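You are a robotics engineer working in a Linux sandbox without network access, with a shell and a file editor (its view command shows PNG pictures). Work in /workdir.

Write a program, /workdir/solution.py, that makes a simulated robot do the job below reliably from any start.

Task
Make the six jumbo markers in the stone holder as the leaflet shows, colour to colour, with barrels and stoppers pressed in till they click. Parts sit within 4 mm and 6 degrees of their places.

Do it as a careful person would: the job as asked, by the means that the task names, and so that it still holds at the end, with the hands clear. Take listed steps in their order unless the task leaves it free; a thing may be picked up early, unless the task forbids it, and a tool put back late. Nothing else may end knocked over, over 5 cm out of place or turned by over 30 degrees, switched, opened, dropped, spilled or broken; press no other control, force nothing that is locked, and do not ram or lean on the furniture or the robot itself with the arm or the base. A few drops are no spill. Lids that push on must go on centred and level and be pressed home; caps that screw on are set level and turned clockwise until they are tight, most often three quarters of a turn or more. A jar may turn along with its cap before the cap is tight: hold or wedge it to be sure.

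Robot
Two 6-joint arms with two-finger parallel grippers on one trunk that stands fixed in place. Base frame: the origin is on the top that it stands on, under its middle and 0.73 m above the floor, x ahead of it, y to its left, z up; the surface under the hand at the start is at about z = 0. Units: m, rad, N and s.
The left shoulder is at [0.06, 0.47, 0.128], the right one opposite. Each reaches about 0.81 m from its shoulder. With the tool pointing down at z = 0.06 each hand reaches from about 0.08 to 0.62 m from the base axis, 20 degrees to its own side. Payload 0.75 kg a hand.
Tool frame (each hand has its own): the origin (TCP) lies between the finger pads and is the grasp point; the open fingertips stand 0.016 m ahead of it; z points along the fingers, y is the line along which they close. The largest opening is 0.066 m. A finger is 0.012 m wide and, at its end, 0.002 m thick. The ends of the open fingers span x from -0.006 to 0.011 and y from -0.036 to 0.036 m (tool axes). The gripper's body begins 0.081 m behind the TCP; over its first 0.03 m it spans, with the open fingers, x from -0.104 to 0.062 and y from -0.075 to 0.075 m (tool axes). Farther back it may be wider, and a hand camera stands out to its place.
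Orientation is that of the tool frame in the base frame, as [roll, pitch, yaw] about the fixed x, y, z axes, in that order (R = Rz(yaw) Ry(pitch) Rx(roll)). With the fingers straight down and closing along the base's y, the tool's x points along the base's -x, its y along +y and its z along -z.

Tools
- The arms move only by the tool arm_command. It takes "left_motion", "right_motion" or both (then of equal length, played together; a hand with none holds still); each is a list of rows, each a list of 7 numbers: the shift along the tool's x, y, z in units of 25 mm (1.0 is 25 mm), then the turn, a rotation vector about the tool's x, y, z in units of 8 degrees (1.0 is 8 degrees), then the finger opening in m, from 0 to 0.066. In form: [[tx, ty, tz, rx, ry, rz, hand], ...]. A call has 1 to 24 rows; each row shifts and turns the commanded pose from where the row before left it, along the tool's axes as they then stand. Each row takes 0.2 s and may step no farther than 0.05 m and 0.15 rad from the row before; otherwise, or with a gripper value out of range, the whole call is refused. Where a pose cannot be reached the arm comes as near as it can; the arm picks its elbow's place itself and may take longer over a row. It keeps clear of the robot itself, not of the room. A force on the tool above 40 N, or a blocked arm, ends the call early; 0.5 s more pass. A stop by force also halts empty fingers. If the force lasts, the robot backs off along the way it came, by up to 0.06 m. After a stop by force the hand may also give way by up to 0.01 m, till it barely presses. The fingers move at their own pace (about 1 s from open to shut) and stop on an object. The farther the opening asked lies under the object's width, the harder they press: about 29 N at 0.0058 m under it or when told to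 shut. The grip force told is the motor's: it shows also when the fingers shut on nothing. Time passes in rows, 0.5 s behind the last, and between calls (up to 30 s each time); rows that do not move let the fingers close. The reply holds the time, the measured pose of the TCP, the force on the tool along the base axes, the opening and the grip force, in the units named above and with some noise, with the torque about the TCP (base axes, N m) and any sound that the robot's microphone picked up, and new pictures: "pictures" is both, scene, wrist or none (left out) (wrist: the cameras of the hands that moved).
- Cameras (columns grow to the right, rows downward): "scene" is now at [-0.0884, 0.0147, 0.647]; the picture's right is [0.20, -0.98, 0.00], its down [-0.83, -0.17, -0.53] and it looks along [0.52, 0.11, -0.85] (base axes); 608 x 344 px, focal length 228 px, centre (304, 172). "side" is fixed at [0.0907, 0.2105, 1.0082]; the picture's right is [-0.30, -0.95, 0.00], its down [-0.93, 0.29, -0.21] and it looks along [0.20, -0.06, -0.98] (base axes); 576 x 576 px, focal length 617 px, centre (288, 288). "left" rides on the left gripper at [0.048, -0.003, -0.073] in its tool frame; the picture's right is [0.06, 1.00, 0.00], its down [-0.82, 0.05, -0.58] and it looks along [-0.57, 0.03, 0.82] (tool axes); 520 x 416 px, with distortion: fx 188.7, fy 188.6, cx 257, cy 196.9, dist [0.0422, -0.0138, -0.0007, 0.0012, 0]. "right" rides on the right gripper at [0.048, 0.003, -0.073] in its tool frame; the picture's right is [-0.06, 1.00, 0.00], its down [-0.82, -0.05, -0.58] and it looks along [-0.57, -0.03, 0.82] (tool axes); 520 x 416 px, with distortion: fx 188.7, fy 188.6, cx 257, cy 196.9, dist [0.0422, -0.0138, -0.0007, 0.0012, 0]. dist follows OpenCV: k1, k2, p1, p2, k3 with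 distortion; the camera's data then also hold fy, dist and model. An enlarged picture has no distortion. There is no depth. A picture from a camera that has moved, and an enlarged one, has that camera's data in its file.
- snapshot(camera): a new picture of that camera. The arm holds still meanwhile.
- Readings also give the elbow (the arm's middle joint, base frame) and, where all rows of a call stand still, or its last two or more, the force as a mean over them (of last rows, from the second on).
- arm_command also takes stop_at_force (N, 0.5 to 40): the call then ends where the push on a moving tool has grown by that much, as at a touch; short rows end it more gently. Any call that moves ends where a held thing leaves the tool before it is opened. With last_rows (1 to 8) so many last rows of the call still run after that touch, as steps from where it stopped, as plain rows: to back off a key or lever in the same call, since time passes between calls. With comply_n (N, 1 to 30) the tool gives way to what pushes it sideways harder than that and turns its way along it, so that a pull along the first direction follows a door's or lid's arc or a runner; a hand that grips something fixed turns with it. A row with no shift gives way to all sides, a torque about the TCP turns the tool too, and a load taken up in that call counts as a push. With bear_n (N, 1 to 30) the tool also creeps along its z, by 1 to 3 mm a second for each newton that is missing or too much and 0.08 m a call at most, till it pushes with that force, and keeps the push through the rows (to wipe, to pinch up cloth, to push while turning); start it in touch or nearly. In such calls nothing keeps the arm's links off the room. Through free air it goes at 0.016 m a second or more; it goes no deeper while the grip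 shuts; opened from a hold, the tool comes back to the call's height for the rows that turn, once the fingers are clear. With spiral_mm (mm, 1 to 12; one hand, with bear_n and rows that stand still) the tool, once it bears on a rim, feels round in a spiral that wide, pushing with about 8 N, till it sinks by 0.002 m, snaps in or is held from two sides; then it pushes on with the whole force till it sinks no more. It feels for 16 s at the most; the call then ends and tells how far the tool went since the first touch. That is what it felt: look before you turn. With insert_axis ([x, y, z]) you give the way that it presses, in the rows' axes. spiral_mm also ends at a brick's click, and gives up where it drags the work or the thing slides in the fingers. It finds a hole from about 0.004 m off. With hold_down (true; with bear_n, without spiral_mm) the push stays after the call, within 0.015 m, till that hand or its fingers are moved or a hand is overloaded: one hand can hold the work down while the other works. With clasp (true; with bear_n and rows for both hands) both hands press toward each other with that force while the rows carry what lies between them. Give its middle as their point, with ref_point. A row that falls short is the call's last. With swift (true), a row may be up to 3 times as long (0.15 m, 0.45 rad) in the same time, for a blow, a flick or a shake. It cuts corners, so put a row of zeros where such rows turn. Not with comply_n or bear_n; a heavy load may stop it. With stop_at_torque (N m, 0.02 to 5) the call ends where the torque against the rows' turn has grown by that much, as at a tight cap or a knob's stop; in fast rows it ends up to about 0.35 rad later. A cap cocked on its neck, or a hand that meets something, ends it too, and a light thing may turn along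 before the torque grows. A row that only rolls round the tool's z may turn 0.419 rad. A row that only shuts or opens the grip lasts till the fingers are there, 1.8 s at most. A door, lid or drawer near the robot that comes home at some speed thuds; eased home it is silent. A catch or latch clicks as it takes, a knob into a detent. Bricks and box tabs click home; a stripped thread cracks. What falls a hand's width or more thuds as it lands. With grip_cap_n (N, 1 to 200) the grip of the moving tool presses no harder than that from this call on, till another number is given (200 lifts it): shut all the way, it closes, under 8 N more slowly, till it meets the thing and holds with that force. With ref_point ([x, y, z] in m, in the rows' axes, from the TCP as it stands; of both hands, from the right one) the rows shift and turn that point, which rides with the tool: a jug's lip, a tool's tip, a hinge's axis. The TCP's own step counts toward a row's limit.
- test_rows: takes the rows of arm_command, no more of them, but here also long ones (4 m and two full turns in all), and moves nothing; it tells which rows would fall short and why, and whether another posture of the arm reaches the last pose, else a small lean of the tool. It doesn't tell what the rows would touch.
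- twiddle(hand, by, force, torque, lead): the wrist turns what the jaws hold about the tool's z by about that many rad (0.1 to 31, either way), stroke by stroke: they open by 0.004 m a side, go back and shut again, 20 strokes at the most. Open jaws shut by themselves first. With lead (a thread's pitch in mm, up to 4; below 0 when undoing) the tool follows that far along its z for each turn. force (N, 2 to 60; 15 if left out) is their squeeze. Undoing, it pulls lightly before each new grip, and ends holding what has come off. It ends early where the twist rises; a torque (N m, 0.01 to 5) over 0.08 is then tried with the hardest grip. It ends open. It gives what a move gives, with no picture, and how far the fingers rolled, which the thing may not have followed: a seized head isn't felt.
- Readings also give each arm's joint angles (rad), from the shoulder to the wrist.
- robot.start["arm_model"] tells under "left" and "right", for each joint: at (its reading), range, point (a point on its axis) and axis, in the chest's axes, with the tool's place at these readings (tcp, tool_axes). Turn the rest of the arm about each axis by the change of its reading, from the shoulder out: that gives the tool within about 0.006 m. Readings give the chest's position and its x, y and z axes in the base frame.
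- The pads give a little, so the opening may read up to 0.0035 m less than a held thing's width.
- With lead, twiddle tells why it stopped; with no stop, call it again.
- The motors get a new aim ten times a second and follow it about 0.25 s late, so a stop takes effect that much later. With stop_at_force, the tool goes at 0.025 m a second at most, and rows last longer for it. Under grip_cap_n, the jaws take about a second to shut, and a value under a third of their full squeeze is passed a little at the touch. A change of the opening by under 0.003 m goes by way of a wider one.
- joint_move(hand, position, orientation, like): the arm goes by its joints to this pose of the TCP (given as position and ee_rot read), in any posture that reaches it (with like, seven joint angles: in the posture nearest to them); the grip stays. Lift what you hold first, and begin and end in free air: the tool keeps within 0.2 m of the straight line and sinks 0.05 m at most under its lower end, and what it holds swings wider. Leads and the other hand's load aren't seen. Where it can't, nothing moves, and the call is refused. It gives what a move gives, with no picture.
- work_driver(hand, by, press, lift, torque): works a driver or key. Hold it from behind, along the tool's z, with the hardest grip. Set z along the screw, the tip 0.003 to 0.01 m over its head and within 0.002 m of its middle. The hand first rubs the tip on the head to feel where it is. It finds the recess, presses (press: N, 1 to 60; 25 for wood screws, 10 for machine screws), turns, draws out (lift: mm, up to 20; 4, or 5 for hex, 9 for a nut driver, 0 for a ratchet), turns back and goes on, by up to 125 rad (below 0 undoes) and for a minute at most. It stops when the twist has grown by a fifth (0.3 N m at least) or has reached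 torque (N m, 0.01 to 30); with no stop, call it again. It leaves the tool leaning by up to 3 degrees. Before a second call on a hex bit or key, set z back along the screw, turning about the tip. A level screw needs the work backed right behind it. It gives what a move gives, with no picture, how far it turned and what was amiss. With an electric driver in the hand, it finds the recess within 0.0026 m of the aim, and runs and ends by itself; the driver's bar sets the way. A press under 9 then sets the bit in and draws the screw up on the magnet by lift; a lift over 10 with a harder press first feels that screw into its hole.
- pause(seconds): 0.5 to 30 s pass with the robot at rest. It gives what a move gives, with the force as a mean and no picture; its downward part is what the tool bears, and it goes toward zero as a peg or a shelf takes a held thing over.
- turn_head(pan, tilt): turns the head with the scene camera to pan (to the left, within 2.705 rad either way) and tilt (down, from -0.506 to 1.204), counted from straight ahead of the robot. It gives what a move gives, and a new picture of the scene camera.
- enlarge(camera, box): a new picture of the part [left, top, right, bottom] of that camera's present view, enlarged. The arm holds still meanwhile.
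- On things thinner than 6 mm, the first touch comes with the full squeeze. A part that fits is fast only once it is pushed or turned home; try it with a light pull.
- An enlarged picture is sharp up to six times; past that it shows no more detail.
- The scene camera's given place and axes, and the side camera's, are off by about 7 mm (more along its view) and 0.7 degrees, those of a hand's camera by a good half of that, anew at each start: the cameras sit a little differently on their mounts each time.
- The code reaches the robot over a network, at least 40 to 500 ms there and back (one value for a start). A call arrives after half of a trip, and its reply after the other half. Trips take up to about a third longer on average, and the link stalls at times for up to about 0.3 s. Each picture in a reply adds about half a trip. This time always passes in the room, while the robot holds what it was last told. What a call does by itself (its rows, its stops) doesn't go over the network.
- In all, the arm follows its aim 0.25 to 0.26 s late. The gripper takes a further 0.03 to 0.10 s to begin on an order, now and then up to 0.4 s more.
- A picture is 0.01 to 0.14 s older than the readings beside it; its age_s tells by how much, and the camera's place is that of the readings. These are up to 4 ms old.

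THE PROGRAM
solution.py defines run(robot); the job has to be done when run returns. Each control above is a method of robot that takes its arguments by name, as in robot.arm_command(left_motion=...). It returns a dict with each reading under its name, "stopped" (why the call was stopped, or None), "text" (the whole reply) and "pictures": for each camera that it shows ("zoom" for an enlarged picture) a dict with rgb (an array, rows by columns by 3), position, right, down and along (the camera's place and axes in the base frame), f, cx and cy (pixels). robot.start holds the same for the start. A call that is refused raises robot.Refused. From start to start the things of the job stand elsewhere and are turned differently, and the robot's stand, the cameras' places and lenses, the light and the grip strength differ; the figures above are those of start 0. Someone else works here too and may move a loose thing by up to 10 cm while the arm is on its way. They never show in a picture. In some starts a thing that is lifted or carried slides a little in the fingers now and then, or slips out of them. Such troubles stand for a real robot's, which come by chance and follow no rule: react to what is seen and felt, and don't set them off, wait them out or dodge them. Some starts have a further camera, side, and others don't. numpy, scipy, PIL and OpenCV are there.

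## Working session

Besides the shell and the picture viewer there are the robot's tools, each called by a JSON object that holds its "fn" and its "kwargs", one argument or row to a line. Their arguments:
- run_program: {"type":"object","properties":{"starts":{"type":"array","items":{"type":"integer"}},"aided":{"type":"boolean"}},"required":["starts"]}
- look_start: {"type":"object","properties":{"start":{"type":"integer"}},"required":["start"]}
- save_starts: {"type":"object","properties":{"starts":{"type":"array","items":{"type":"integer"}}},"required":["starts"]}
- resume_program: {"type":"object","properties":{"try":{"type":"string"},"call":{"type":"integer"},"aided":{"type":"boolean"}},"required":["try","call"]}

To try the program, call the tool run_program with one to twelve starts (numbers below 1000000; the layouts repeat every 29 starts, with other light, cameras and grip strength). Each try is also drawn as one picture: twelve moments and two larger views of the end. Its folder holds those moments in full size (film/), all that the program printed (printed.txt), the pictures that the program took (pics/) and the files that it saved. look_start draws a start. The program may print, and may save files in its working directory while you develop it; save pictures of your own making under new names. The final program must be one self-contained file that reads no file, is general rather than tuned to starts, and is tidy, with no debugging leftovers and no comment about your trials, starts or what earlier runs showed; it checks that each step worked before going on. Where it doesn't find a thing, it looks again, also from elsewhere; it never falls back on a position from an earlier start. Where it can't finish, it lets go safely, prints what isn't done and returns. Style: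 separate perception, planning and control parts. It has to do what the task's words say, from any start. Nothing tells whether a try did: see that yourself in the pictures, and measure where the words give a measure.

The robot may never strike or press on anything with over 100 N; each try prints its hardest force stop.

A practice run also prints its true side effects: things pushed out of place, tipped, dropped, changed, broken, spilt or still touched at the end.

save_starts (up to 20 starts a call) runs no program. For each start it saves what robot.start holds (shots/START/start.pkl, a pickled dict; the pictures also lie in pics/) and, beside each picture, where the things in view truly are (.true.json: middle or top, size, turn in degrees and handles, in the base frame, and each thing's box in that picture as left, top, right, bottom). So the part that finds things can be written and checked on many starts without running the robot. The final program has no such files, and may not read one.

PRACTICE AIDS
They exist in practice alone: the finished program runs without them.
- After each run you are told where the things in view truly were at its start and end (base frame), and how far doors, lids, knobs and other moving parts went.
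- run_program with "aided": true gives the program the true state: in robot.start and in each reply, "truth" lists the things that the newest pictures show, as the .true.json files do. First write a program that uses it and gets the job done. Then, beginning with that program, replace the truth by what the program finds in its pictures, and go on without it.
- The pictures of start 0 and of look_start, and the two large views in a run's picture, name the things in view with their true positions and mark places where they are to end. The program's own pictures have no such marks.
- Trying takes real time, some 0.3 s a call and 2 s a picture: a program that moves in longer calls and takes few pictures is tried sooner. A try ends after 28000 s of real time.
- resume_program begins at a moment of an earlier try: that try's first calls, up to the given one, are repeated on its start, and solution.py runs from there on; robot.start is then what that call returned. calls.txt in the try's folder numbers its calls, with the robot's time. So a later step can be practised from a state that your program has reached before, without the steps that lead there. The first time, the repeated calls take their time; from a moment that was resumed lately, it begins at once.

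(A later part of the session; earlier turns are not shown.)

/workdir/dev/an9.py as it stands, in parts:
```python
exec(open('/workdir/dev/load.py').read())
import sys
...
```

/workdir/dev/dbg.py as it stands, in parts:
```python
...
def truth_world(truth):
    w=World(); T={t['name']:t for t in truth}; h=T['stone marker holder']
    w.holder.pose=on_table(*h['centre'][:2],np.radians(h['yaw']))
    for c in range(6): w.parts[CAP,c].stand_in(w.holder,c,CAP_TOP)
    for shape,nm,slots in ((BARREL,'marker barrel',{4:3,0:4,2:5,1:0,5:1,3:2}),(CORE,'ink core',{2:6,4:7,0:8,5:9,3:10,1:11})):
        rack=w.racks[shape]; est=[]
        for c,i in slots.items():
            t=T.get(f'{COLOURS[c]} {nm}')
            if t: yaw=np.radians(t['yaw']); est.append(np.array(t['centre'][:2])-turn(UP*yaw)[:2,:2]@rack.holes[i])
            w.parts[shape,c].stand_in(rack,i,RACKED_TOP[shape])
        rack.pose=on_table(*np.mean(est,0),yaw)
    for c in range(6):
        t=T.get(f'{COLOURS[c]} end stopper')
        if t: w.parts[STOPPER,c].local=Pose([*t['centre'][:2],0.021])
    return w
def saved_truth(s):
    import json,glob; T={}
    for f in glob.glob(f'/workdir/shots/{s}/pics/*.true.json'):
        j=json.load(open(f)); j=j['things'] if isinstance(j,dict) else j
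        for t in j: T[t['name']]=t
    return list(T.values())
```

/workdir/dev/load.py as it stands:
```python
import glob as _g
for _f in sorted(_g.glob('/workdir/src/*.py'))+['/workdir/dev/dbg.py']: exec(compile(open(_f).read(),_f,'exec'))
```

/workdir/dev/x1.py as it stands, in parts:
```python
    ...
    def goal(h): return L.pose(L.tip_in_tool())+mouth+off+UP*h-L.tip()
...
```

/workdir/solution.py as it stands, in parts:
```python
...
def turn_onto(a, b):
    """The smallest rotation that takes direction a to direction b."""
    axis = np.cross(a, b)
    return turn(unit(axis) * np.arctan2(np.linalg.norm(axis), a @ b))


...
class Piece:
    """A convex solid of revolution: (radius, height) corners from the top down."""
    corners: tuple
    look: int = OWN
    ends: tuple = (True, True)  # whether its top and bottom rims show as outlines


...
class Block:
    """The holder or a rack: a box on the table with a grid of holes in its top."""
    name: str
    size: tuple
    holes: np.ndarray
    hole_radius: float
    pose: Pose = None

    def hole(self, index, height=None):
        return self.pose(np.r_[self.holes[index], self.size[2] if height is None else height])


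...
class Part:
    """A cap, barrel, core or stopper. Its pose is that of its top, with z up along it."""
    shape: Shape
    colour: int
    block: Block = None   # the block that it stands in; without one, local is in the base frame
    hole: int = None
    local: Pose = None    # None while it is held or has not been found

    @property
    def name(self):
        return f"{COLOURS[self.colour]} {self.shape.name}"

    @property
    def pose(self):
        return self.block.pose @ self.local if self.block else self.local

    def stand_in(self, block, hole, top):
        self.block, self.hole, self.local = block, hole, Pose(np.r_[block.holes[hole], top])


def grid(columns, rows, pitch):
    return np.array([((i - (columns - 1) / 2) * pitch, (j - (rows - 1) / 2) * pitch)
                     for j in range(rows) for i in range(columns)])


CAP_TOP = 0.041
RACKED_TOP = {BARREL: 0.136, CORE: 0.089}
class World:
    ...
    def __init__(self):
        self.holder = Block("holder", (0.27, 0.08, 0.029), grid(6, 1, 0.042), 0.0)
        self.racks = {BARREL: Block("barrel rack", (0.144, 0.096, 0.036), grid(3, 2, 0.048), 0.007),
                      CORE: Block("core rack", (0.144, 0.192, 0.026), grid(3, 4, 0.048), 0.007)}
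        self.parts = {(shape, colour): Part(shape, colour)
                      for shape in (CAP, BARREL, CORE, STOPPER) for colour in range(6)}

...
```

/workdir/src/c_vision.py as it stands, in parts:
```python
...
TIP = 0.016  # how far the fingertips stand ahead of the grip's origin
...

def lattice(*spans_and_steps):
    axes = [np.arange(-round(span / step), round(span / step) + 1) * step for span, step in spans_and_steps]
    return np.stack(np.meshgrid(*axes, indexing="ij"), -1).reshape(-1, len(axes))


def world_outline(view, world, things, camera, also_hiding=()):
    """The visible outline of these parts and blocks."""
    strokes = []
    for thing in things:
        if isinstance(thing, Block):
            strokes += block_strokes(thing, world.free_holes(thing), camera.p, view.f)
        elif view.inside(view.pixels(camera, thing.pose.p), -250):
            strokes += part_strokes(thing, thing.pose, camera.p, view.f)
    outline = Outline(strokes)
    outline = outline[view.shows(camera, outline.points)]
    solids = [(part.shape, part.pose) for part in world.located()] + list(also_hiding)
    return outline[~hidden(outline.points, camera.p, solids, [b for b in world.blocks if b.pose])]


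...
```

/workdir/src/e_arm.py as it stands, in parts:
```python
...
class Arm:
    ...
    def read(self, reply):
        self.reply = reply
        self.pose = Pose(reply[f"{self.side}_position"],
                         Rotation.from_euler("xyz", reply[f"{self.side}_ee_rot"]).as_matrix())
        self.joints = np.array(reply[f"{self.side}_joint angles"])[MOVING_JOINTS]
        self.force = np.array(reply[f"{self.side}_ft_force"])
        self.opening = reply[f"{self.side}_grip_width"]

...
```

```bash
cd /workdir; mkdir -p old; cp -r src old/src_v0
cat > src/a_geom.py <<'E'
"""Make six jumbo markers in the stone holder: all barrels, then the ink cores, then the stoppers.

Perception finds the things with the head's camera and measures them closely with the hands' cameras.
Planning chooses the arm, the grasp and the way. Control moves the arms and checks each step.
"""
from dataclasses import dataclass

import cv2
import numpy as np
from scipy.optimize import linear_sum_assignment
from scipy.spatial.transform import Rotation

# ======================================================================================
# Geometry
# ======================================================================================

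UP = np.array([0.0, 0.0, 1.0])
LEVEL = np.array([1.0, 1.0, 0.0])
norm = np.linalg.norm


def unit(v):
    return v / np.maximum(norm(v, axis=-1, keepdims=True), 1e-12)


def turn(rotvec):
    """The rotation matrix of a rotation vector, or of each of many."""
    return Rotation.from_rotvec(rotvec).as_matrix()


def rotvec_of(matrix):
    return Rotation.from_matrix(matrix).as_rotvec()


def angle_between(a, b):
    return np.arctan2(norm(np.cross(a, b)), a @ b)


def turn_onto(a, b):
    """The smallest rotation that takes direction a to direction b."""
    return turn(unit(np.cross(a, b)) * angle_between(a, b))


def attitude(axis):
    """A rotation with this z axis and a level y axis."""
    heading, tilt = np.arctan2(axis[1], axis[0]), np.arctan2(norm(axis[:2]), axis[2])
    return Rotation.from_euler("ZY", [heading, tilt]).as_matrix()


def lattice(*spans_and_steps):
    """Grid points about the origin, with a (span, step) for each dimension."""
    axes = [np.arange(-round(span / step), round(span / step) + 1) * step for span, step in spans_and_steps]
    return np.stack(np.meshgrid(*axes, indexing="ij"), -1).reshape(-1, len(axes))


class Pose:
    """A rigid transform, or a stack of them: position p and rotation R."""

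    def __init__(self, p=(0.0, 0.0, 0.0), R=None):
        self.p = np.array(p, float)
        self.R = np.eye(3) if R is None else np.array(R, float)

    def __matmul__(self, other):
        return Pose(self(other.p), self.R @ other.R)

    def __call__(self, points):
        return np.einsum("...ij,...j->...i", self.R, points) + self.p

    def __getitem__(self, which):
        return Pose(self.p[which], self.R[which])

    def inverse(self):
        back = Pose(R=self.R.swapaxes(-1, -2))
        return Pose(-back(self.p), back.R)

    def shifted(self, shift):
        p = self.p + shift
        return Pose(p, np.broadcast_to(self.R, p.shape + (3,)))

    def turned(self, R, about):
        return Pose(about + R @ (self.p - about), R @ self.R)

    @property
    def axis(self):
        return self.R[..., 2]

    @property
    def yaw(self):
        return np.arctan2(self.R[1, 0], self.R[0, 0])


def on_table(x, y, yaw=0.0):
    return Pose((x, y, 0.0), turn(UP * yaw))


E
cat > src/b_model.py <<'E'
# ======================================================================================
# The things of the job
# ======================================================================================

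COLOURS = ("red", "orange", "yellow", "green", "blue", "purple")
DARK, PALE = 6, 7  # kinds of outline beside the six paints: darker inside, greyer inside
OWN = -1           # stands for the paint of the part itself


class Trouble(Exception):
    """A step did not go as planned."""


@dataclass(frozen=True)
class Piece:
    """A convex solid of revolution: (radius, height) corners from the top down."""
    corners: tuple
    look: int = OWN
    ends: tuple = (True, True)  # whether its top and bottom rims show as outlines


@dataclass(frozen=True)
class Shape:
    """A part's form and how it is handled. Heights are counted from its top."""
    name: str
    length: float
    radius: float
    pieces: tuple
    bore: float = 0.0
    pinch: float = 0.016   # how far under its top the fingers take it
    entry: float = 0.0     # how deep its tip is led into the part below
    clicks: bool = False

    @property
    def tip(self):
        return -self.length * UP


CAP = Shape("cap", 0.012, 0.0119, (Piece(((0.0119, 0.0), (0.0119, -0.012))),), bore=0.0069)
BARREL = Shape("barrel", 0.130, 0.0095, (Piece(((0.0095, 0.0), (0.0095, -0.100))),),
               bore=0.0069, entry=0.030, clicks=True)
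CORE = Shape("ink core", 0.085, 0.006, (
    Piece(((0.0045, 0.0), (0.0059, -0.0016), (0.0059, -0.022))),
    Piece(((0.0061, -0.022), (0.0061, -0.063)), PALE, (False, False)),
    Piece(((0.0059, -0.063), (0.0059, -0.0834), (0.0045, -0.085)))), entry=0.045)
STOPPER = Shape("stopper", 0.021, 0.0095, (
    Piece(((0.008, 0.0), (0.0095, -0.0015), (0.0095, -0.012))),
    Piece(((0.0061, -0.012), (0.0061, -0.020), (0.0055, -0.021)), OWN, (False, True))),
    pinch=0.005, entry=0.009, clicks=True)

GOES_INTO = {BARREL: CAP, CORE: BARREL, STOPPER: BARREL}
FITTED_TOP = {CAP: 0.041, BARREL: 0.141, CORE: 0.130, STOPPER: 0.153}
RACKED_TOP = {BARREL: 0.136, CORE: 0.089}


@dataclass(eq=False)
class Block:
    """The holder or a rack: a box on the table with a grid of holes in its top."""
    name: str
    size: tuple
    holes: np.ndarray
    hole_radius: float
    pose: Pose = None

    def hole(self, index, height=None):
        return self.pose(np.r_[self.holes[index], self.size[2] if height is None else height])


@dataclass(eq=False)
class Part:
    """A cap, barrel, core or stopper. Its pose is that of its top, with z up along it."""
    shape: Shape
    colour: int
    block: Block = None   # the block that it stands in; without one, local is in the world's frame
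    hole: int = None
    local: Pose = None    # None while it is held, is inside its barrel or has not been found
    fitted: bool = False

    @property
    def name(self):
        return f"{COLOURS[self.colour]} {self.shape.name}"

    @property
    def pose(self):
        return self.block.pose @ self.local if self.block else self.local

    def put(self, pose, block=None, hole=None):
        self.block, self.hole = block, hole
        self.local = block.pose.inverse() @ pose if block else pose

    def stand_in(self, block, hole, top):
        self.put(Pose(block.hole(hole, top)), block, hole)


@dataclass
class Seat:
    """A place to set a part: its pose when the fingers let go, and how deep it is then in a hole."""
    pose: Pose
    depth: float = 0.0
    block: Block = None
    hole: int = None
    host: Part = None     # the cap or barrel that it goes into


def grid(columns, rows, pitch):
    return lattice(((rows - 1) * pitch, pitch), ((columns - 1) * pitch, pitch)).reshape(
        2 * rows - 1, 2 * columns - 1, 2)[::2, ::2].reshape(-1, 2)[:, ::-1] / 2


def resting(shape, spot, axis):
    """The pose of a part that stands or lies with its middle over this spot of a level surface."""
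    height = shape.length / 2 if abs(axis[2]) > 0.5 else shape.radius
    return Pose(spot + height * UP + shape.length / 2 * axis, attitude(axis))


def level_directions(count):
    angles = np.arange(count) * 2 * np.pi / count
    return np.c_[np.cos(angles), np.sin(angles), np.zeros(count)]


class World:
    """What is known of where everything is, in the frame in which the head's camera sees it."""

    def __init__(self):
        self.holder = Block("holder", (0.27, 0.08, 0.029), grid(6, 1, 0.042), 0.0)
        self.racks = {BARREL: Block("barrel rack", (0.150, 0.098, 0.036), grid(3, 2, 0.048), 0.0074),
                      CORE: Block("core rack", (0.150, 0.196, 0.026), grid(3, 4, 0.048), 0.0074)}
        self.parts = {(shape, colour): Part(shape, colour, fitted=shape is CAP)
                      for shape in (CAP, BARREL, CORE, STOPPER) for colour in range(6)}
        self.leaflet = None                 # the two ends of its foot
        self.bare_spots = np.zeros((0, 3))  # where the table shows with nothing on it

    def blocks(self):
        return [block for block in (self.holder, *self.racks.values()) if block.pose]

    def located(self):
        return [part for part in self.parts.values() if part.local]

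    def with_parts(self, block):
        return [block] + [part for part in self.located() if part.block is block]

    def free_holes(self, block):
        taken = {part.hole for part in self.located() if part.block is block}
        return [i for i in range(len(block.holes)) if i not in taken]

    def host(self, part):
        return self.parts[GOES_INTO[part.shape], part.colour]

    def final_seat(self, part):
        host, shape = self.host(part), part.shape
        return Seat(host.pose.shifted((shape.length - shape.entry) * host.pose.axis),
                    shape.entry, self.holder, part.colour, host)

    def rack_seats(self, part):
        rack = self.racks.get(part.shape)
        if not rack or not rack.pose:
            return []
        top = RACKED_TOP[part.shape] + 0.003
        return [Seat(Pose(rack.hole(i, top)), rack.size[2] + part.shape.length - top, rack, i)
                for i in self.free_holes(rack)]


E
python3 - <<'E'
s=open('/workdir/src/b_model.py').read()
a=s.index('def grid('); b=s.index('def resting(')
s=s[:a]+'''def grid(columns, rows, pitch):
    return np.array([((i - (columns - 1) / 2) * pitch, (j - (rows - 1) / 2) * pitch)
                     for j in range(rows) for i in range(columns)])


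'''+s[b:]
open('/workdir/src/b_model.py','w').write(s)
s=open('/workdir/src/c_vision.py').read()
a=s.index('def lattice('); b=s.index('def world_outline(')
s=s[:a]+s[b:]
s=s.replace("[b for b in world.blocks if b.pose]","world.blocks()")
open('/workdir/src/c_vision.py','w').write(s)
E
cat > src/e_plan.py <<'E'
# ======================================================================================
# Planning: the arm, the grasp and the way
# ======================================================================================

UPPER_ARM, FOREARM, WRIST_TO_TCP = 0.306, 0.300, 0.200
REACH = 0.590               # of the wrist from the shoulder, a little short of the stretched arm
WRIST_PITCH = (0.32, 2.08)  # clear of the straight wrist and of the joint's stop
WRIST_ROLL = 2.6
PINCH = np.array([0.0, 0.0, TIP - 0.004])  # where the pads meet a part's axis, in the grip's frame
LENS = np.array([0.046, 0.0, -0.074])
HOVER = 0.035               # the gap at which a hand first looks at what it is to take or enter
SPINS = turn(np.radians(np.arange(0, 360, 10))[:, None] * UP)
SLANTS = np.radians([-140, -125, -110, -90, -70, -55, -30, -15, 0, 10, 18, 26, 34, 42, 49, 55, 61, 75, 90, 110, 125, 140])
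BEST_SLANT = {BARREL: 0.35, CORE: 0.55, STOPPER: 0.5}


class Linkage:
    """An arm's geometry, and how its grip truly lies from where the readings put the TCP.

    A posture is the arm's heading, the slopes of upper arm and forearm and the wrist's roll, pitch and roll.
    """

    def __init__(self, shoulder):
        self.shoulder = shoulder
        self.offset = np.zeros(3)
        self.grip_in_tool = Pose((0.0029, 0.0, 0.0008))

    def grip(self, tool):
        return (tool @ self.grip_in_tool).shifted(self.offset)

    def tool(self, grip):
        return grip.shifted(-self.offset) @ self.grip_in_tool.inverse()

    def correct(self, tool, grip):
        """Take in that the grip was seen at this pose while the readings gave that tool pose."""
        self.grip_in_tool = Pose(self.grip_in_tool.p, tool.R.T @ grip.R)
        self.offset = grip.p - tool(self.grip_in_tool.p)

    @staticmethod
    def forearm_frames(heading, slope):
        return Rotation.from_euler("ZY", np.c_[heading, np.pi / 2 - slope])

    def postures(self, grips):
        """The nearest postures within the arm's limits, and the strain in each (infinite where it falls short)."""
        tools = self.tool(grips)
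        x, y, height = (tools.p - WRIST_TO_TCP * tools.axis - self.shoulder).T
        wanted = norm([x, y, height], axis=0)
        span = np.clip(wanted, 0.16, REACH)
        slope, heading = np.arcsin(np.clip(height / span, -1, 1)), np.arctan2(y, x)
        upper = slope + np.arccos((UPPER_ARM ** 2 + span ** 2 - FOREARM ** 2) / (2 * UPPER_ARM * span))
        fore = slope - np.arccos((FOREARM ** 2 + span ** 2 - UPPER_ARM ** 2) / (2 * FOREARM * span))
        wrist = self.forearm_frames(heading, fore).as_matrix().swapaxes(1, 2) @ tools.R
        roll, spin = np.arctan2(wrist[:, 1, 2], wrist[:, 0, 2]), np.arctan2(wrist[:, 2, 1], -wrist[:, 2, 0])
        pitch = np.arccos(np.clip(wrist[:, 2, 2], -1, 1))
        allowed = np.clip(pitch, *WRIST_PITCH)
        strain = (1.5 * excess(span, 0.49, REACH) + excess(pitch, 0.7, WRIST_PITCH[0]) + excess(pitch, 1.85, WRIST_PITCH[1])
                  + excess(np.hypot(x, y), 0.14, 0.07) + 0.2 * roll ** 2 + 0.1 * spin ** 2)
        short = (span != wanted) | (pitch != allowed) | (abs(roll) > 2.0) | (abs(spin) > WRIST_ROLL) | (abs(heading) > 2.0)
        return np.c_[heading, upper, fore, roll, allowed, spin], np.where(short, np.inf, strain)

    def frames(self, postures):
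        """The grip's pose, the elbow and the wrist in each posture."""
        heading, upper, fore = postures.T[:3]
        forearm = self.forearm_frames(heading, fore)
        elbow = self.shoulder + UPPER_ARM * self.forearm_frames(heading, upper).apply(UP)
        wrist = elbow + FOREARM * forearm.apply(UP)
        R = (forearm * Rotation.from_euler("ZYZ", postures[:, 3:])).as_matrix()
        return self.grip(Pose(wrist + WRIST_TO_TCP * R[..., 2], R)), elbow, wrist


def excess(value, harmless, limit):
    """A cost that grows from 0 at a harmless value to 1 at the limit."""
    return np.maximum((value - harmless) / (limit - harmless), 0.0) ** 2


def gripper_hull(opening):
    """Points on the gripper in the grip's frame, each with the room that it needs as a fourth column."""
    points = []
    for back in (0.0, 0.006, 0.012, 0.02, 0.028, 0.038, 0.048, 0.06, 0.075):
        grown = min(back, 0.06)
        half, thickness = 0.005 + 0.38 * grown, 0.002 + 0.43 * grown
        points += [(x, side * (opening / 2 + y), TIP - back, 0.0015 + 0.08 * back) for side in (-1, 1)
                   for x in np.linspace(-half, half, 3) for y in (0.0, thickness)]
    for box in (((-0.021, 0.021), (-0.075, 0.075), (-0.098, -0.073)),    # the fingers' rail
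                ((0.038, 0.061), (-0.012, 0.012), (-0.095, -0.072)),     # the hand's camera
                ((-0.107, -0.06), (-0.025, 0.025), (-0.115, -0.092)),    # the bracket opposite
                ((-0.125, -0.04), (-0.025, 0.025), (-0.14, -0.12))):
        xs, ys, zs = (np.linspace(low, high, 1 + int(np.ceil((high - low) / 0.025))) for low, high in box)
        points += [(x, y, z, 0.009) for x in xs for y in ys for z in zs]
    return np.array(points + [(0.0, 0.0, z, 0.048) for z in (-0.14, -0.17, -0.2)])


def part_hull(shape, pose):
    heights = np.arange(0.005, shape.length, 0.008)
    return np.c_[pose(-heights[:, None] * UP), np.full(len(heights), shape.radius)]


class Obstacles:
    """All that an arm must keep clear of, as boxes with their upright edges rounded."""

    def __init__(self, world, linkages, but=()):
        self.solids = []
        for part in world.located():
            if part not in but:
                radius, length = part.shape.radius, part.shape.length
                self.add(part.pose @ Pose(-length / 2 * UP), (radius, radius, length / 2), radius)
        for block in world.blocks():
            self.add(block.pose @ Pose(block.size[2] / 2 * UP), np.array(block.size) / 2, 0.0)
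        self.add(Pose(), (0.045, 0.045, 0.7), 0.045)  # the head's pole and its foot
        self.add(Pose(), (0.07, 0.07, 0.03), 0.07)
        for linkage in linkages:
            self.add(Pose(linkage.shoulder * LEVEL), (0.075, 0.075, 0.16), 0.075)
            self.add(Pose(linkage.shoulder * LEVEL), (0.105, 0.105, 0.02), 0.105)
        if world.leaflet is not None:
            left, right = world.leaflet
            back = unit(np.cross(left - right, UP))
            sheet = Pose((left + right) / 2, attitude(np.cos(0.4) * UP + np.sin(0.4) * back))
            self.add(sheet @ Pose((0.1, 0.0, 0.1)), (0.1, norm(left - right) / 2 + 0.01, 0.2), 0.0)

    def add(self, pose, half, rounding):
        self.solids.append((pose, np.array(half) - rounding * LEVEL, rounding))

    def distance(self, points, most=0.1):
        """How far each point is from the nearest solid, up to most."""
        flat = points.reshape(-1, 3)
        nearest = np.full(len(flat), most)
        x, y, z = (np.ascontiguousarray(c) for c in flat.T)
        for pose, half, rounding in self.solids:
            low, high = (pose.p + sign * (abs(pose.R) @ half + rounding + most) for sign in (-1, 1))
            near = np.flatnonzero((x > low[0]) & (x < high[0]) & (y > low[1]) & (y < high[1]) & (z < high[2]))
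            a, b, c = (abs((flat[near] - pose.p) @ pose.R) - half).T
            side = np.hypot(np.maximum(a, 0), np.maximum(b, 0)) + np.minimum(np.maximum(a, b), 0) - rounding
            gap = np.hypot(np.maximum(side, 0), np.maximum(c, 0)) + np.minimum(np.maximum(side, c), 0)
            nearest[near] = np.minimum(nearest[near], gap)
        return nearest.reshape(points.shape[:-1])

    def clearance(self, linkage, postures, hull):
        """The least room to spare round the hand and the forearm in each posture."""
        grips, elbow, wrist = linkage.frames(postures)
        hand = hull[:, :3] @ grips.R.swapaxes(1, 2) + grips.p[:, None]
        forearm = wrist[:, None] + np.linspace(0.1, 1, 7)[:, None] * (elbow - wrist)[:, None]
        return np.minimum((np.minimum(self.distance(hand, 0.08), hand[..., 2] + 0.004) - hull[:, 3]).min(1),
                          self.distance(forearm).min(1) - 0.055)


def working_opening(shape):
    return 2 * shape.radius + 0.015


def holds(shape):
    """The part's pose in the grip's frame for each slant of the fingers to its axis."""
    R = turn((np.pi + SLANTS)[:, None] * [0.0, 1.0, 0.0])
    return Pose(PINCH + shape.pinch * R[..., 2], R)


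@dataclass
class Move:
    """A plan to take a part with one arm and set it into a seat."""
    cost: float
    side: str
    grip: Pose
    seat: Seat


class Planner:
    def __init__(self, world, linkages):
        self.world, self.linkages = world, linkages

    def obstacles(self, *but):
        return Obstacles(self.world, self.linkages.values(), but)

    def best_grips(self, side, part, pose, in_hand, rise, host=None):
        """For each way of holding a part at this pose: the cost of the best grip pose, and that pose.

        The hand has to be able to come straight down from rise above, and to see the part on the way.
        """
        linkage, obstacles, count = self.linkages[side], self.obstacles(part, host), len(in_hand.p)
        spun = Pose(np.tile(pose.p, (len(SPINS), 1)), attitude(pose.axis) @ SPINS)
        ways, spins = np.divmod(np.arange(count * len(SPINS)), len(SPINS))
        grips = spun[spins] @ in_hand[ways].inverse()
        cost = np.where((grips.axis[:, 2] < -0.42) & (abs(grips.R[:, 2, 1]) < 0.1), 0.0, np.inf)
        hull = gripper_hull(working_opening(part.shape))
        for lift, weight in ((0.0, 1.0), (rise, 0.3), (rise / 2, 0.0)):
            live = np.flatnonzero(np.isfinite(cost))
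            if not len(live):
                break
            postures, strain = linkage.postures(grips[live].shifted(lift * UP))
            fine = np.isfinite(strain)
            room = np.full(len(live), -1.0)
            if fine.any():
                room[fine] = obstacles.clearance(linkage, postures[fine], hull)
            cost[live] += np.where(room < 0, np.inf, weight * np.where(fine, strain, 0) + 1.5 * excess(room, 0.01, 0.0))
        live = np.flatnonzero(np.isfinite(cost))
        watched = host.pose.p - 0.008 * UP if host else pose(-part.shape.pinch * UP)
        sight = watched + np.linspace(0.1, 0.8, 12)[:, None, None] * (grips[live](LENS) + rise / 2 * UP - watched)
        cost[live] += 2.0 * (obstacles.distance(sight, 0.01).min(0) < 0.003)
        best = cost.reshape(count, -1).argmin(1) + np.arange(count) * len(SPINS)
        return cost[best], grips[best]

    def seat_costs(self, side, part, seat):
        cost, _ = self.best_grips(side, part, seat.pose, holds(part.shape), seat.depth + HOVER, seat.host)
        if seat.depth:  # the hand's camera has to see the tip and the hole
            cost = cost + np.where(SLANTS < 0.1, np.inf, ((SLANTS - BEST_SLANT[part.shape]) / 0.4) ** 2)
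        return cost

    def interim_seats(self, part):
        """Places to set a part down on the way: free holes of its rack and bare spots of the table."""
        spots = self.world.bare_spots
        spots = spots[self.obstacles(part).distance(spots, 0.2) > 0.045 + part.shape.length / 2]
        spots = spots[np.argsort(norm(spots - (0.25, 0.0, 0.0), axis=1))]
        chosen = []
        for spot in spots:
            if len(chosen) < 8 and all(norm(spot - other) > 0.07 for other in chosen):
                chosen.append(spot)
        upright = [Seat(resting(STOPPER, spot, UP)) for spot in chosen if part.shape is STOPPER]
        lying = [Seat(resting(part.shape, spot, axis)) for spot in chosen for axis in level_directions(8)]
        return self.world.rack_seats(part) + upright, lying

    def plan(self, part, penalties):
        """The best move that brings a part into its marker, or to where the next move can.

        penalties adds a cost to each arm's use.
        """
        sides, final = list(self.linkages), self.world.final_seat(part)
        rise = part.shape.pinch + HOVER
        taking = {side: self.best_grips(side, part, part.pose, holds(part.shape), rise) for side in sides}
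        fitting = {side: self.seat_costs(side, part, final) for side in sides}

        def move_to(seat, setting, further):
            total = np.array([taking[side][0] + setting[side] + penalties[side] for side in sides])
            arm, way = np.unravel_index(total.argmin(), total.shape)
            return Move(total.min() + further, sides[arm], taking[sides[arm]][1][way], seat)

        best = move_to(final, fitting, 0.0)
        for seats in self.interim_seats(part):
            if best.cost < 7.0:
                break
            for seat in seats:
                setting = {side: self.seat_costs(side, part, seat) for side in sides}
                further = min((setting[side] + fitting[side]).min() for side in sides) + 3.0
                best = min(best, move_to(seat, setting, further), key=lambda move: move.cost)
        if not np.isfinite(best.cost):
            raise Trouble(f"no way to move the {part.name}")
        return best

    def route(self, side, start, goal, hull):
        """The grip's poses along the lowest clear way from start to goal, in three legs: up, across and down."""
        linkage, obstacles, best = self.linkages[side], self.obstacles(), None
        for extra in np.arange(0.0, 0.2, 0.025):
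            height = max(start.p[2], goal.p[2]) + extra
            up, down = (linkage.postures(end.shifted(np.linspace(
                0.0, height - end.p[2], 2 + int((height - end.p[2]) / 0.03))[:, None] * UP))[0] for end in (start, goal))
            legs = [up[1:], np.linspace(up[-1], down[-1], 3 + int(abs(up[-1] - down[-1]).max() / 0.07)), down[::-1]]
            postures = np.vstack(legs)
            places = linkage.frames(postures)[0].p
            aside = np.minimum(*(norm((places - end.p) * LEVEL, axis=1) for end in (start, goal)))
            spare = obstacles.clearance(linkage, postures, hull) - np.minimum(aside, 0.025)
            spare = spare[aside > 0.002].min(initial=0.0)
            if best is None or spare > best[0] + 0.002:
                best = spare, legs
            if spare >= 0.0:
                break
        return [linkage.frames(leg)[0] for leg in best[1]]


E
git -C /workdir init -q 2>/dev/null; mv src/e_arm.py src/f_arm.py
sed -i 's/CAP_TOP/FITTED_TOP[CAP]/' dev/dbg.py
cat > dev/feas.py <<'E'
exec(open('/workdir/dev/load.py').read())
import sys,time
links={'left':Linkage(np.array([0.06,0.47,0.128])),'right':Linkage(np.array([0.06,-0.47,0.128]))}
for s in map(int,sys.argv[1:]):
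    T=saved_truth(s); w=truth_world(T); w.bare_spots=np.c_[lattice((0.14,0.02),(0.26,0.02))+[0.28,0.02],np.zeros(15*27)]
    for t in T:
        if t['tilt']>45:
            c=COLOURS.index(t['name'].split()[0]); a=np.radians(t['yaw']); w.parts[STOPPER,c].put(resting(STOPPER,np.r_[t['centre'][:2],0],np.array([np.cos(a),np.sin(a),0])))
    P=Planner(w,links); out=[]; t0=time.time()
    for shape in (BARREL,CORE,STOPPER):
        for c in range(6):
            part=w.parts[shape,c]
            if not part.local: continue
            for k in range(3):
                try: m=P.plan(part,{'left':0,'right':0})
                except Trouble: out.append('XXX'); break
                al=np.degrees(angle_between(m.grip.axis,-part.pose.axis))
                out.append(f"{m.side[0]}{al:.0f}:{m.cost:.1f}"+('' if m.seat.host else '>'))
                part.put(m.seat.pose,m.seat.block,m.seat.hole)
                if m.seat.host: break
            if shape is CORE: part.put(None)
        out.append('|')
    print(s,' '.join(out),f'{time.time()-t0:.0f}s',flush=True)
E
(python3 dev/feas.py $(seq 0 2 28) > /tmp/f0.txt 2>&1 &) ; timeout 550 python3 dev/feas.py $(seq 1 2 27) > /tmp/f1.txt 2>&1; sleep 20; sort -n /tmp/f0.txt /tmp/f1.txt
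```

```text
                        ~~~~~~~~~~~^^^
                        ~~~~~~~~~~~^^^
                  ~~~~~~~~~~^^^^^^^^^^^
                  ~~~~~~~~~~^^^^^^^^^^^
           ~~~~~~~~~^^^^^^^^^^^^^^^^^^^^^^^^^^^^^^^^^^^^^^^^^^^^^^^^^^^^^^^^^^^^^^^^^^^^^^
           ~~~~~~~~~^^^^^^^^^^^^^^^^^^^^^^^^^^^^^^^^^^^^^^^^^^^^^^^^^^^^^^^^^^^^^^^^^^^^^^
    T=saved_truth(s); w=truth_world(T); w.bare_spots=np.c_[lattice((0.14,0.02),(0.26,0.02))+[0.28,0.02],np.zeros(15*27)]
    T=saved_truth(s); w=truth_world(T); w.bare_spots=np.c_[lattice((0.14,0.02),(0.26,0.02))+[0.28,0.02],np.zeros(15*27)]
    return self.pose(np.r_[self.holes[index], self.size[2] if height is None else height])
    return self.pose(np.r_[self.holes[index], self.size[2] if height is None else height])
    self.put(Pose(block.hole(hole, top)), block, hole)
    self.put(Pose(block.hole(hole, top)), block, hole)
    w.parts[shape,c].stand_in(rack,i,RACKED_TOP[shape])
    w.parts[shape,c].stand_in(rack,i,RACKED_TOP[shape])
    ~~~~~~~~~~~~~~~~~~~~~~~~~^^^^^^^^^^^^^^^^^^^^^^^^^^
    ~~~~~~~~~~~~~~~~~~~~~~~~~^^^^^^^^^^^^^^^^^^^^^^^^^^
  File "/workdir/dev/dbg.py", line 29, in truth_world
  File "/workdir/dev/dbg.py", line 29, in truth_world
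  File "/workdir/dev/feas.py", line 5, in <module>
  File "/workdir/dev/feas.py", line 5, in <module>
  File "/workdir/src/b_model.py", line 66, in hole
  File "/workdir/src/b_model.py", line 66, in hole
  File "/workdir/src/b_model.py", line 92, in stand_in
  File "/workdir/src/b_model.py", line 92, in stand_in
Traceback (most recent call last):
Traceback (most recent call last):
TypeError: 'NoneType' object is not callable
TypeError: 'NoneType' object is not callable
```

```bash
cd /workdir; python3 - <<'E'
s=open('src/b_model.py').read()
s=s.replace("        self.put(Pose(block.hole(hole, top)), block, hole)","        self.block, self.hole, self.local = block, hole, Pose(np.r_[block.holes[hole], top])")
open('src/b_model.py','w').write(s)
E
export OMP_NUM_THREADS=1 OPENBLAS_NUM_THREADS=1
(timeout 540 python3 dev/feas.py $(seq 0 2 28) > /tmp/f0.txt 2>&1 &) ; timeout 550 python3 dev/feas.py $(seq 1 2 27) > /tmp/f1.txt 2>&1; sleep 20; sort -n /tmp/f0.txt /tmp/f1.txt
```

```text
0 l18:0.2 l10:0.3 l10:0.3 l10:0.3 l10:0.3 l10:0.3 | l61:5.8 r61:4.2 l34:0.3 r42:1.4 r34:0.8 r34:0.3 | l0:6.2> l26:0.2 l18:0.3 l26:0.5 l26:0.7 | 9s
1 l18:0.3 l10:0.2 l10:0.2 l10:0.4 l18:1.0 l18:1.7 | r49:2.4 r42:1.5 r34:0.9 r34:0.5 r26:0.3 r26:0.2 | r42:2.7 l18:0.3 r26:2.0 r34:0.8 | 7s
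2 l18:0.1 l10:0.3 l10:0.2 l10:0.3 l10:0.4 l10:1.0 | r42:1.7 r34:1.1 r34:0.6 r26:0.4 r26:0.3 r26:0.2 | l26:0.3 l42:3.7 l26:0.0 r26:0.3 | 7s
3 l18:0.2 l18:0.1 l18:0.1 l18:0.0 l18:0.0 l18:0.1 | r42:1.7 r42:1.5 l34:0.4 r42:1.4 l42:1.3 l34:0.7 | l34:1.0 r42:1.5 l26:0.1 l26:0.2 | 7s
4 l18:0.1 l10:0.4 l10:0.3 l10:0.4 l10:0.6 l18:1.0 | r34:0.8 r26:0.3 r26:0.3 r26:0.3 r26:0.3 r26:0.2 | r34:1.4 r26:0.3 r26:0.3 r26:0.2 | 6s
5 l18:0.2 l10:0.3 l10:0.2 l10:0.3 l10:0.2 l10:0.2 | r49:2.4 r42:1.6 l34:0.1 r34:0.8 r34:0.5 l34:0.3 | l26:0.1 l26:0.2 r34:1.2 r34:1.1 | 7s
6 l18:0.2 l10:0.3 l10:0.2 l10:0.3 l10:0.2 l10:0.2 | l42:3.3 r61:4.5 l34:0.2 r42:1.5 l34:0.6 l34:0.3 | l26:0.1 r55:4.2 l18:0.4 r42:1.8 | 7s
7 l18:0.2 l10:0.3 l10:0.3 l10:0.3 l10:0.3 l10:0.3 | l49:3.6 r49:2.3 l34:0.2 r42:1.1 r34:0.8 r34:0.4 | l10:0.7 l34:1.0 r42:2.4 l26:0.3 | 7s
8 l18:0.3 l10:0.2 l10:0.4 l18:0.7 l18:1.4 l26:2.4 | r42:1.5 r34:1.0 r34:0.5 r26:0.4 r26:0.3 r26:0.2 | r42:1.5 l18:0.2 r34:0.8 l26:0.1 | 6s
9 l18:0.2 l10:0.4 l10:0.3 l10:0.5 l18:0.7 l18:1.5 | r49:2.2 r42:1.3 r34:0.7 r34:0.4 r26:0.3 r26:0.2 | l26:0.2 r42:1.5 r34:1.3 l26:0.1 | 7s
10 l18:0.2 l18:0.0 l18:0.1 l18:0.1 l18:0.0 l18:0.0 | r26:0.2 r26:0.3 l34:0.3 r34:1.0 l42:1.1 l34:0.6 | r49:1.6 l18:0.4 l18:0.3 r34:1.2 | 7s
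11 l18:0.2 l18:0.2 l18:0.2 l18:0.3 l18:0.2 l10:0.6 | r34:0.9 r34:0.5 r34:0.4 r26:0.2 r26:0.2 r26:0.1 | r34:1.3 l18:0.5 r26:0.1 r18:0.6 | 7s
12 l18:0.1 l18:0.1 l18:0.1 l18:0.2 l18:0.1 l18:0.2 | r49:2.1 r42:1.7 l34:0.1 r42:1.2 l34:0.5 l34:0.2 | l26:0.6 r42:1.7 l34:0.5 l26:0.3 | 6s
13 l26:0.3 l18:0.2 l18:0.0 l18:0.2 l18:0.0 l18:0.1 | r26:0.2 r26:0.2 r26:0.4 r34:0.6 r34:1.1 r42:1.6 | r26:0.1 r18:1.1 r26:0.4 l26:0.0 | 7s
14 l18:0.2 l18:0.1 l18:0.0 l18:0.1 l18:0.0 l18:0.0 | r42:1.1 r42:1.3 l34:0.1 l34:1.8 l34:0.5 l34:0.3 | r34:1.0 r49:1.6 l26:0.2 l18:0.2 | 6s
15 l18:0.3 l10:0.3 l10:0.3 l10:0.3 l10:0.3 l10:0.3 | l42:3.6 r55:3.1 l34:0.1 r42:1.6 l34:0.6 l34:0.3 | l26:0.1 l18:0.3 l34:0.5 r42:1.8 | 6s
16 l18:0.3 l10:0.3 l10:0.3 l10:0.3 l10:0.3 l10:0.3 | r42:1.0 r34:0.9 l34:0.1 r42:0.9 l34:0.6 l34:0.3 | r34:0.8 r34:1.2 l18:0.3 l10:0.9 | 6s
17 l18:0.1 l10:0.3 l10:0.2 l10:0.3 l10:0.2 l10:0.2 | l34:2.1 r61:4.2 l34:0.1 l34:1.4 l34:0.2 l34:0.1 | r26:4.8> l26:0.2 l18:0.3 l26:0.5 l42:2.5 | 9s
18 l18:0.2 l10:0.2 l10:0.3 l10:0.3 l10:0.7 l18:1.5 | r42:1.9 r42:1.2 r34:0.8 r34:0.5 r26:0.4 r26:0.2 | r42:1.8 r34:1.5 l34:0.4 l26:0.3 | 6s
19 l26:0.3 l18:0.1 l18:0.0 l18:0.1 l18:0.0 l18:0.0 | r34:0.5 r42:1.0 l34:0.8 l34:2.3 l34:0.7 l26:1.4 | r34:0.7 l26:0.4 l34:0.5 l34:1.3 | 6s
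20 l18:0.2 l10:0.2 l10:0.2 l10:0.3 l10:0.5 l18:0.9 | r55:3.1 r42:1.7 r34:1.1 r34:0.5 r26:0.3 r26:0.2 | r49:3.2 l26:0.2 r34:1.0 l34:0.8 | 6s
21 l18:0.2 l10:0.4 l18:0.2 l18:0.1 l10:0.3 l18:0.2 | r26:0.3 r26:0.3 r34:0.5 r42:1.0 r42:1.6 r49:2.4 | r26:0.1 r26:0.5 r26:0.8 l34:1.1 | 7s
22 l26:0.3 l18:0.1 l18:0.1 l18:0.2 l18:0.0 l18:0.0 | r26:0.2 r26:0.2 r26:0.4 r34:0.5 r34:1.0 r42:1.5 | l26:0.0 r18:0.3 r26:0.6 r26:1.0 | 7s
23 l18:0.2 l18:0.3 l18:0.3 l10:0.4 l18:0.3 l10:0.3 | r34:0.9 r34:0.5 r34:0.6 r34:0.6 r34:0.9 r42:1.1 | l26:0.1 r26:0.6 r34:0.7 r34:1.3 | 8s
24 l18:0.2 l18:0.1 l18:0.1 l18:0.1 l18:0.0 l18:0.1 | r42:1.2 r42:1.1 l34:0.1 r42:1.1 l34:0.6 l34:0.3 | r34:1.2 XXX l18:0.5 r42:1.5 | 11s
25 l18:0.1 l10:0.3 l10:0.2 l10:0.3 l10:0.2 l10:0.2 | r26:3.5> l34:0.1 r26:3.4> l34:0.1 l34:0.5 r49:2.1 l42:1.3 r34:0.9 | l42:1.6 l26:1.2 l26:0.2 r49:2.5 | 9s
26 l18:0.3 l18:0.0 l18:0.1 l18:0.1 l18:0.0 l18:0.0 | r42:1.2 r42:1.4 l26:0.1 l34:1.3 l34:0.2 l34:0.2 | l26:0.1 l18:0.2 r42:2.1 l26:0.3 | 6s
27 l18:0.1 l18:0.3 l18:0.2 l18:0.3 l18:0.3 l10:0.3 | l49:3.5 r61:4.5 l34:0.2 r49:2.4 l42:0.8 l34:0.5 | l26:0.1 l18:0.4 l18:0.4 l34:1.0 | 5s
28 l18:0.2 l10:0.2 l10:0.2 l10:0.3 l10:0.7 l18:1.6 | r34:1.0 r34:0.5 r26:0.3 r26:0.3 r26:0.2 r26:0.2 | r34:1.0 l26:0.1 r26:0.3 r26:1.9 | 6s
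```

```bash
cd /workdir
python3 - <<'E'
exec(open('/workdir/dev/load.py').read())
for s in (0,1,7):
    S=pickle.load(open(f'shots/{s}/start.pkl','rb'))
    for side in ('left','right'):
        m=S['arm_model'][side]; chest=Pose(S['chest position'],np.transpose(S['chest axes']))
        if s==0: print(side,'range',np.array(m['range']).tolist())
        L=Linkage(chest(np.array(m['point'][1]))); tool=Pose(S[side+'_position'],Rotation.from_euler('xyz',S[side+'_ee_rot']).as_matrix())
        q,st=L.postures(L.grip(tool).shifted(np.zeros((1,3)))); g,e,w=L.frames(q)
        print(L.shoulder*1000,q[0],st,S[side+'_joint angles'],e[0]*1000,np.array(S[side+'_elbow'])*1000,(g.p[0]-L.grip(tool).p)*1000)
print([k for k in S]); print(S['text'][:1500])
E
python3 - <<'E'
import pickle
for r in ('012_start0','011_start0','013_start1'):
    L=pickle.load(open(f'/workdir/runs/{r}/log.pkl','rb'))
    for l in L:
        if 'reach' in l['r']['text']: print(r,l['r']['stopped'],[x for x in l['r']['text'].split('\n') if 'reach' in x], [k for k in l['r']]); break
E
```

```text
left range [[-3.05433, 3.05433], [-1.81514, 1.22173], [0.0, 0.0], [0.03491, 3.10669], [-3.05433, 3.05433], [-1.8326, 2.19911], [-3.05433, 3.05433]]
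[ 59.81 470.02 127.9 ] [-0.89  1.18  0.03  0.    1.61 -0.89] [0.12] [0.892, 0.192, 0.0, 1.354, 0.0, 1.609, 0.887] [132.67 379.8  411.07] [132.6 380.3 411.1] [ 0. -0.  0.]
right range [[-3.05433, 3.05433], [-1.81514, 1.22173], [0.0, 0.0], [0.03491, 3.10669], [-3.05433, 3.05433], [-1.8326, 2.19911], [-3.05433, 3.05433]]
[  60.19 -469.98  127.9 ] [0.94 0.91 0.16 0.   1.75 0.94] [0.91] [0.941, 0.466, 0.0, 0.948, 0.002, 1.747, 0.937] [ 170.95 -318.01  369.3 ] [ 170.9 -318.5  368.3] [0. 0. 0.]
[ 59.91 469.82 128.1 ] [-0.99  0.74  0.28  0.    1.87 -0.98] [inf] [0.986, 0.827, 0.0, 0.297, 0.0, 2.033, 0.981] [184.78 281.45 334.4 ] [204.1 254.9 286.7] [-9.48 14.3  -0.  ]
[  60.29 -470.18  128.1 ] [0.68 1.39 0.13 0.   1.71 0.67] [0.05] [0.674, -0.012, 0.0, 1.456, 0.0, 1.714, 0.672] [ 103.78 -435.35  428.98] [ 104.4 -436.6  429.8] [-0. -0.  0.]
[ 59.71 469.92 128.1 ] [-0.9   1.12  0.05 -0.    1.64 -0.89] [0.22] [0.901, 0.25, 0.0, 1.272, 0.0, 1.637, 0.895] [141.79 366.44 404.13] [141.7 364.6 404.2] [ 0.  0. -0.]
[  60.09 -470.08  128.1 ] [ 0.91  1.06  0.08 -0.    1.66  0.91] [0.37] [0.911, 0.309, 0.0, 1.185, 0.0, 1.663, 0.906] [ 150.85 -352.76  395.75] [ 149.3 -352.4  395. ] [ 0. -0. -0.]
['stopped', 'text', 'time', 'left_position', 'left_ee_rot', 'left_ft_force', 'left_torque', 'left_grip_width', 'left_gripper_force', 'left_joint angles', 'left_elbow', 'right_position', 'right_ee_rot', 'right_ft_force', 'right_torque', 'right_grip_width', 'right_gripper_force', 'right_joint angles', 'right_elbow', 'chest position', 'chest axes', 'head pan, tilt', 'pictures', 'arm_model']
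time: 0.0
left_position: [0.3258, 0.1344, 0.2188]
left_ee_rot: [3.128, -0.011, 3.136]
left_ft_force: [-0.7, -0.8, -0.6]
left_torque: [-0.02, 0.01, 0.0]
left_grip_width: 0.0659
left_gripper_force: 0.1
left_joint angles: [0.901, 0.25, 0.0, 1.272, 0.0, 1.637, 0.895]
left_elbow: [0.1417, 0.3646, 0.4042]
right_position: [0.3321, -0.1187, 0.2186]
right_ee_rot: [-3.129, -0.009, -3.136]
right_ft_force: [0.1, -0.4, -0.1]
right_torque: [0.02, -0.02, -0.02]
right_grip_width: 0.0662
right_gripper_force: 0.1
right_joint angles: [0.911, 0.309, 0.0, 1.185, 0.0, 1.663, 0.906]
right_elbow: [0.1493, -0.3524, 0.395]
chest position: [-0.0001, -0.0001, 0.1281]
chest axes: [[1.0, 0.0004, 0.0], [-0.0004, 1.0, 0.0], [0.0, 0.0, 1.0]]
head pan, tilt: [0.182, 1.045]
011_start0 None ['left hand out of reach, approached as far as the arm can: row 3 (row 3: joint 6 at its end (1 is at the shoulder); short by 0.002 m and 0.07 rad)'] ['stopped', 'text', 'time', 'left_position', 'left_ee_rot', 'left_ft_force', 'left_torque', 'left_grip_width', 'left_gripper_force', 'left_joint angles', 'left_elbow', 'left hand out of reach, approached as far as the arm can', 'right_position', 'right_ee_rot', 'right_ft_force', 'right_torque', 'right_grip_width', 'right_gripper_force', 'right_joint angles', 'right_elbow', "left joints allow a turn about the tool's z of", 'chest position', 'chest axes', 'head pan, tilt', 'truth']
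013_start1 None ['left hand out of reach, approached as far as the arm can: row 1 (row 1: the arm is stretched; short by 0.02 m and 0.0 rad)'] ['stopped', 'text', 'time', 'left_position', 'left_ee_rot', 'left_ft_force', 'left_torque', 'left_grip_width', 'left_gripper_force', 'left_joint angles', 'left_elbow', 'left hand out of reach, approached as far as the arm can', 'right_position', 'right_ee_rot', 'right_ft_force', 'right_torque', 'right_grip_width', 'right_gripper_force', 'right_joint angles', 'right_elbow', "left joints allow a turn about the tool's z of", 'chest position', 'chest axes', 'head pan, tilt', 'truth']
```

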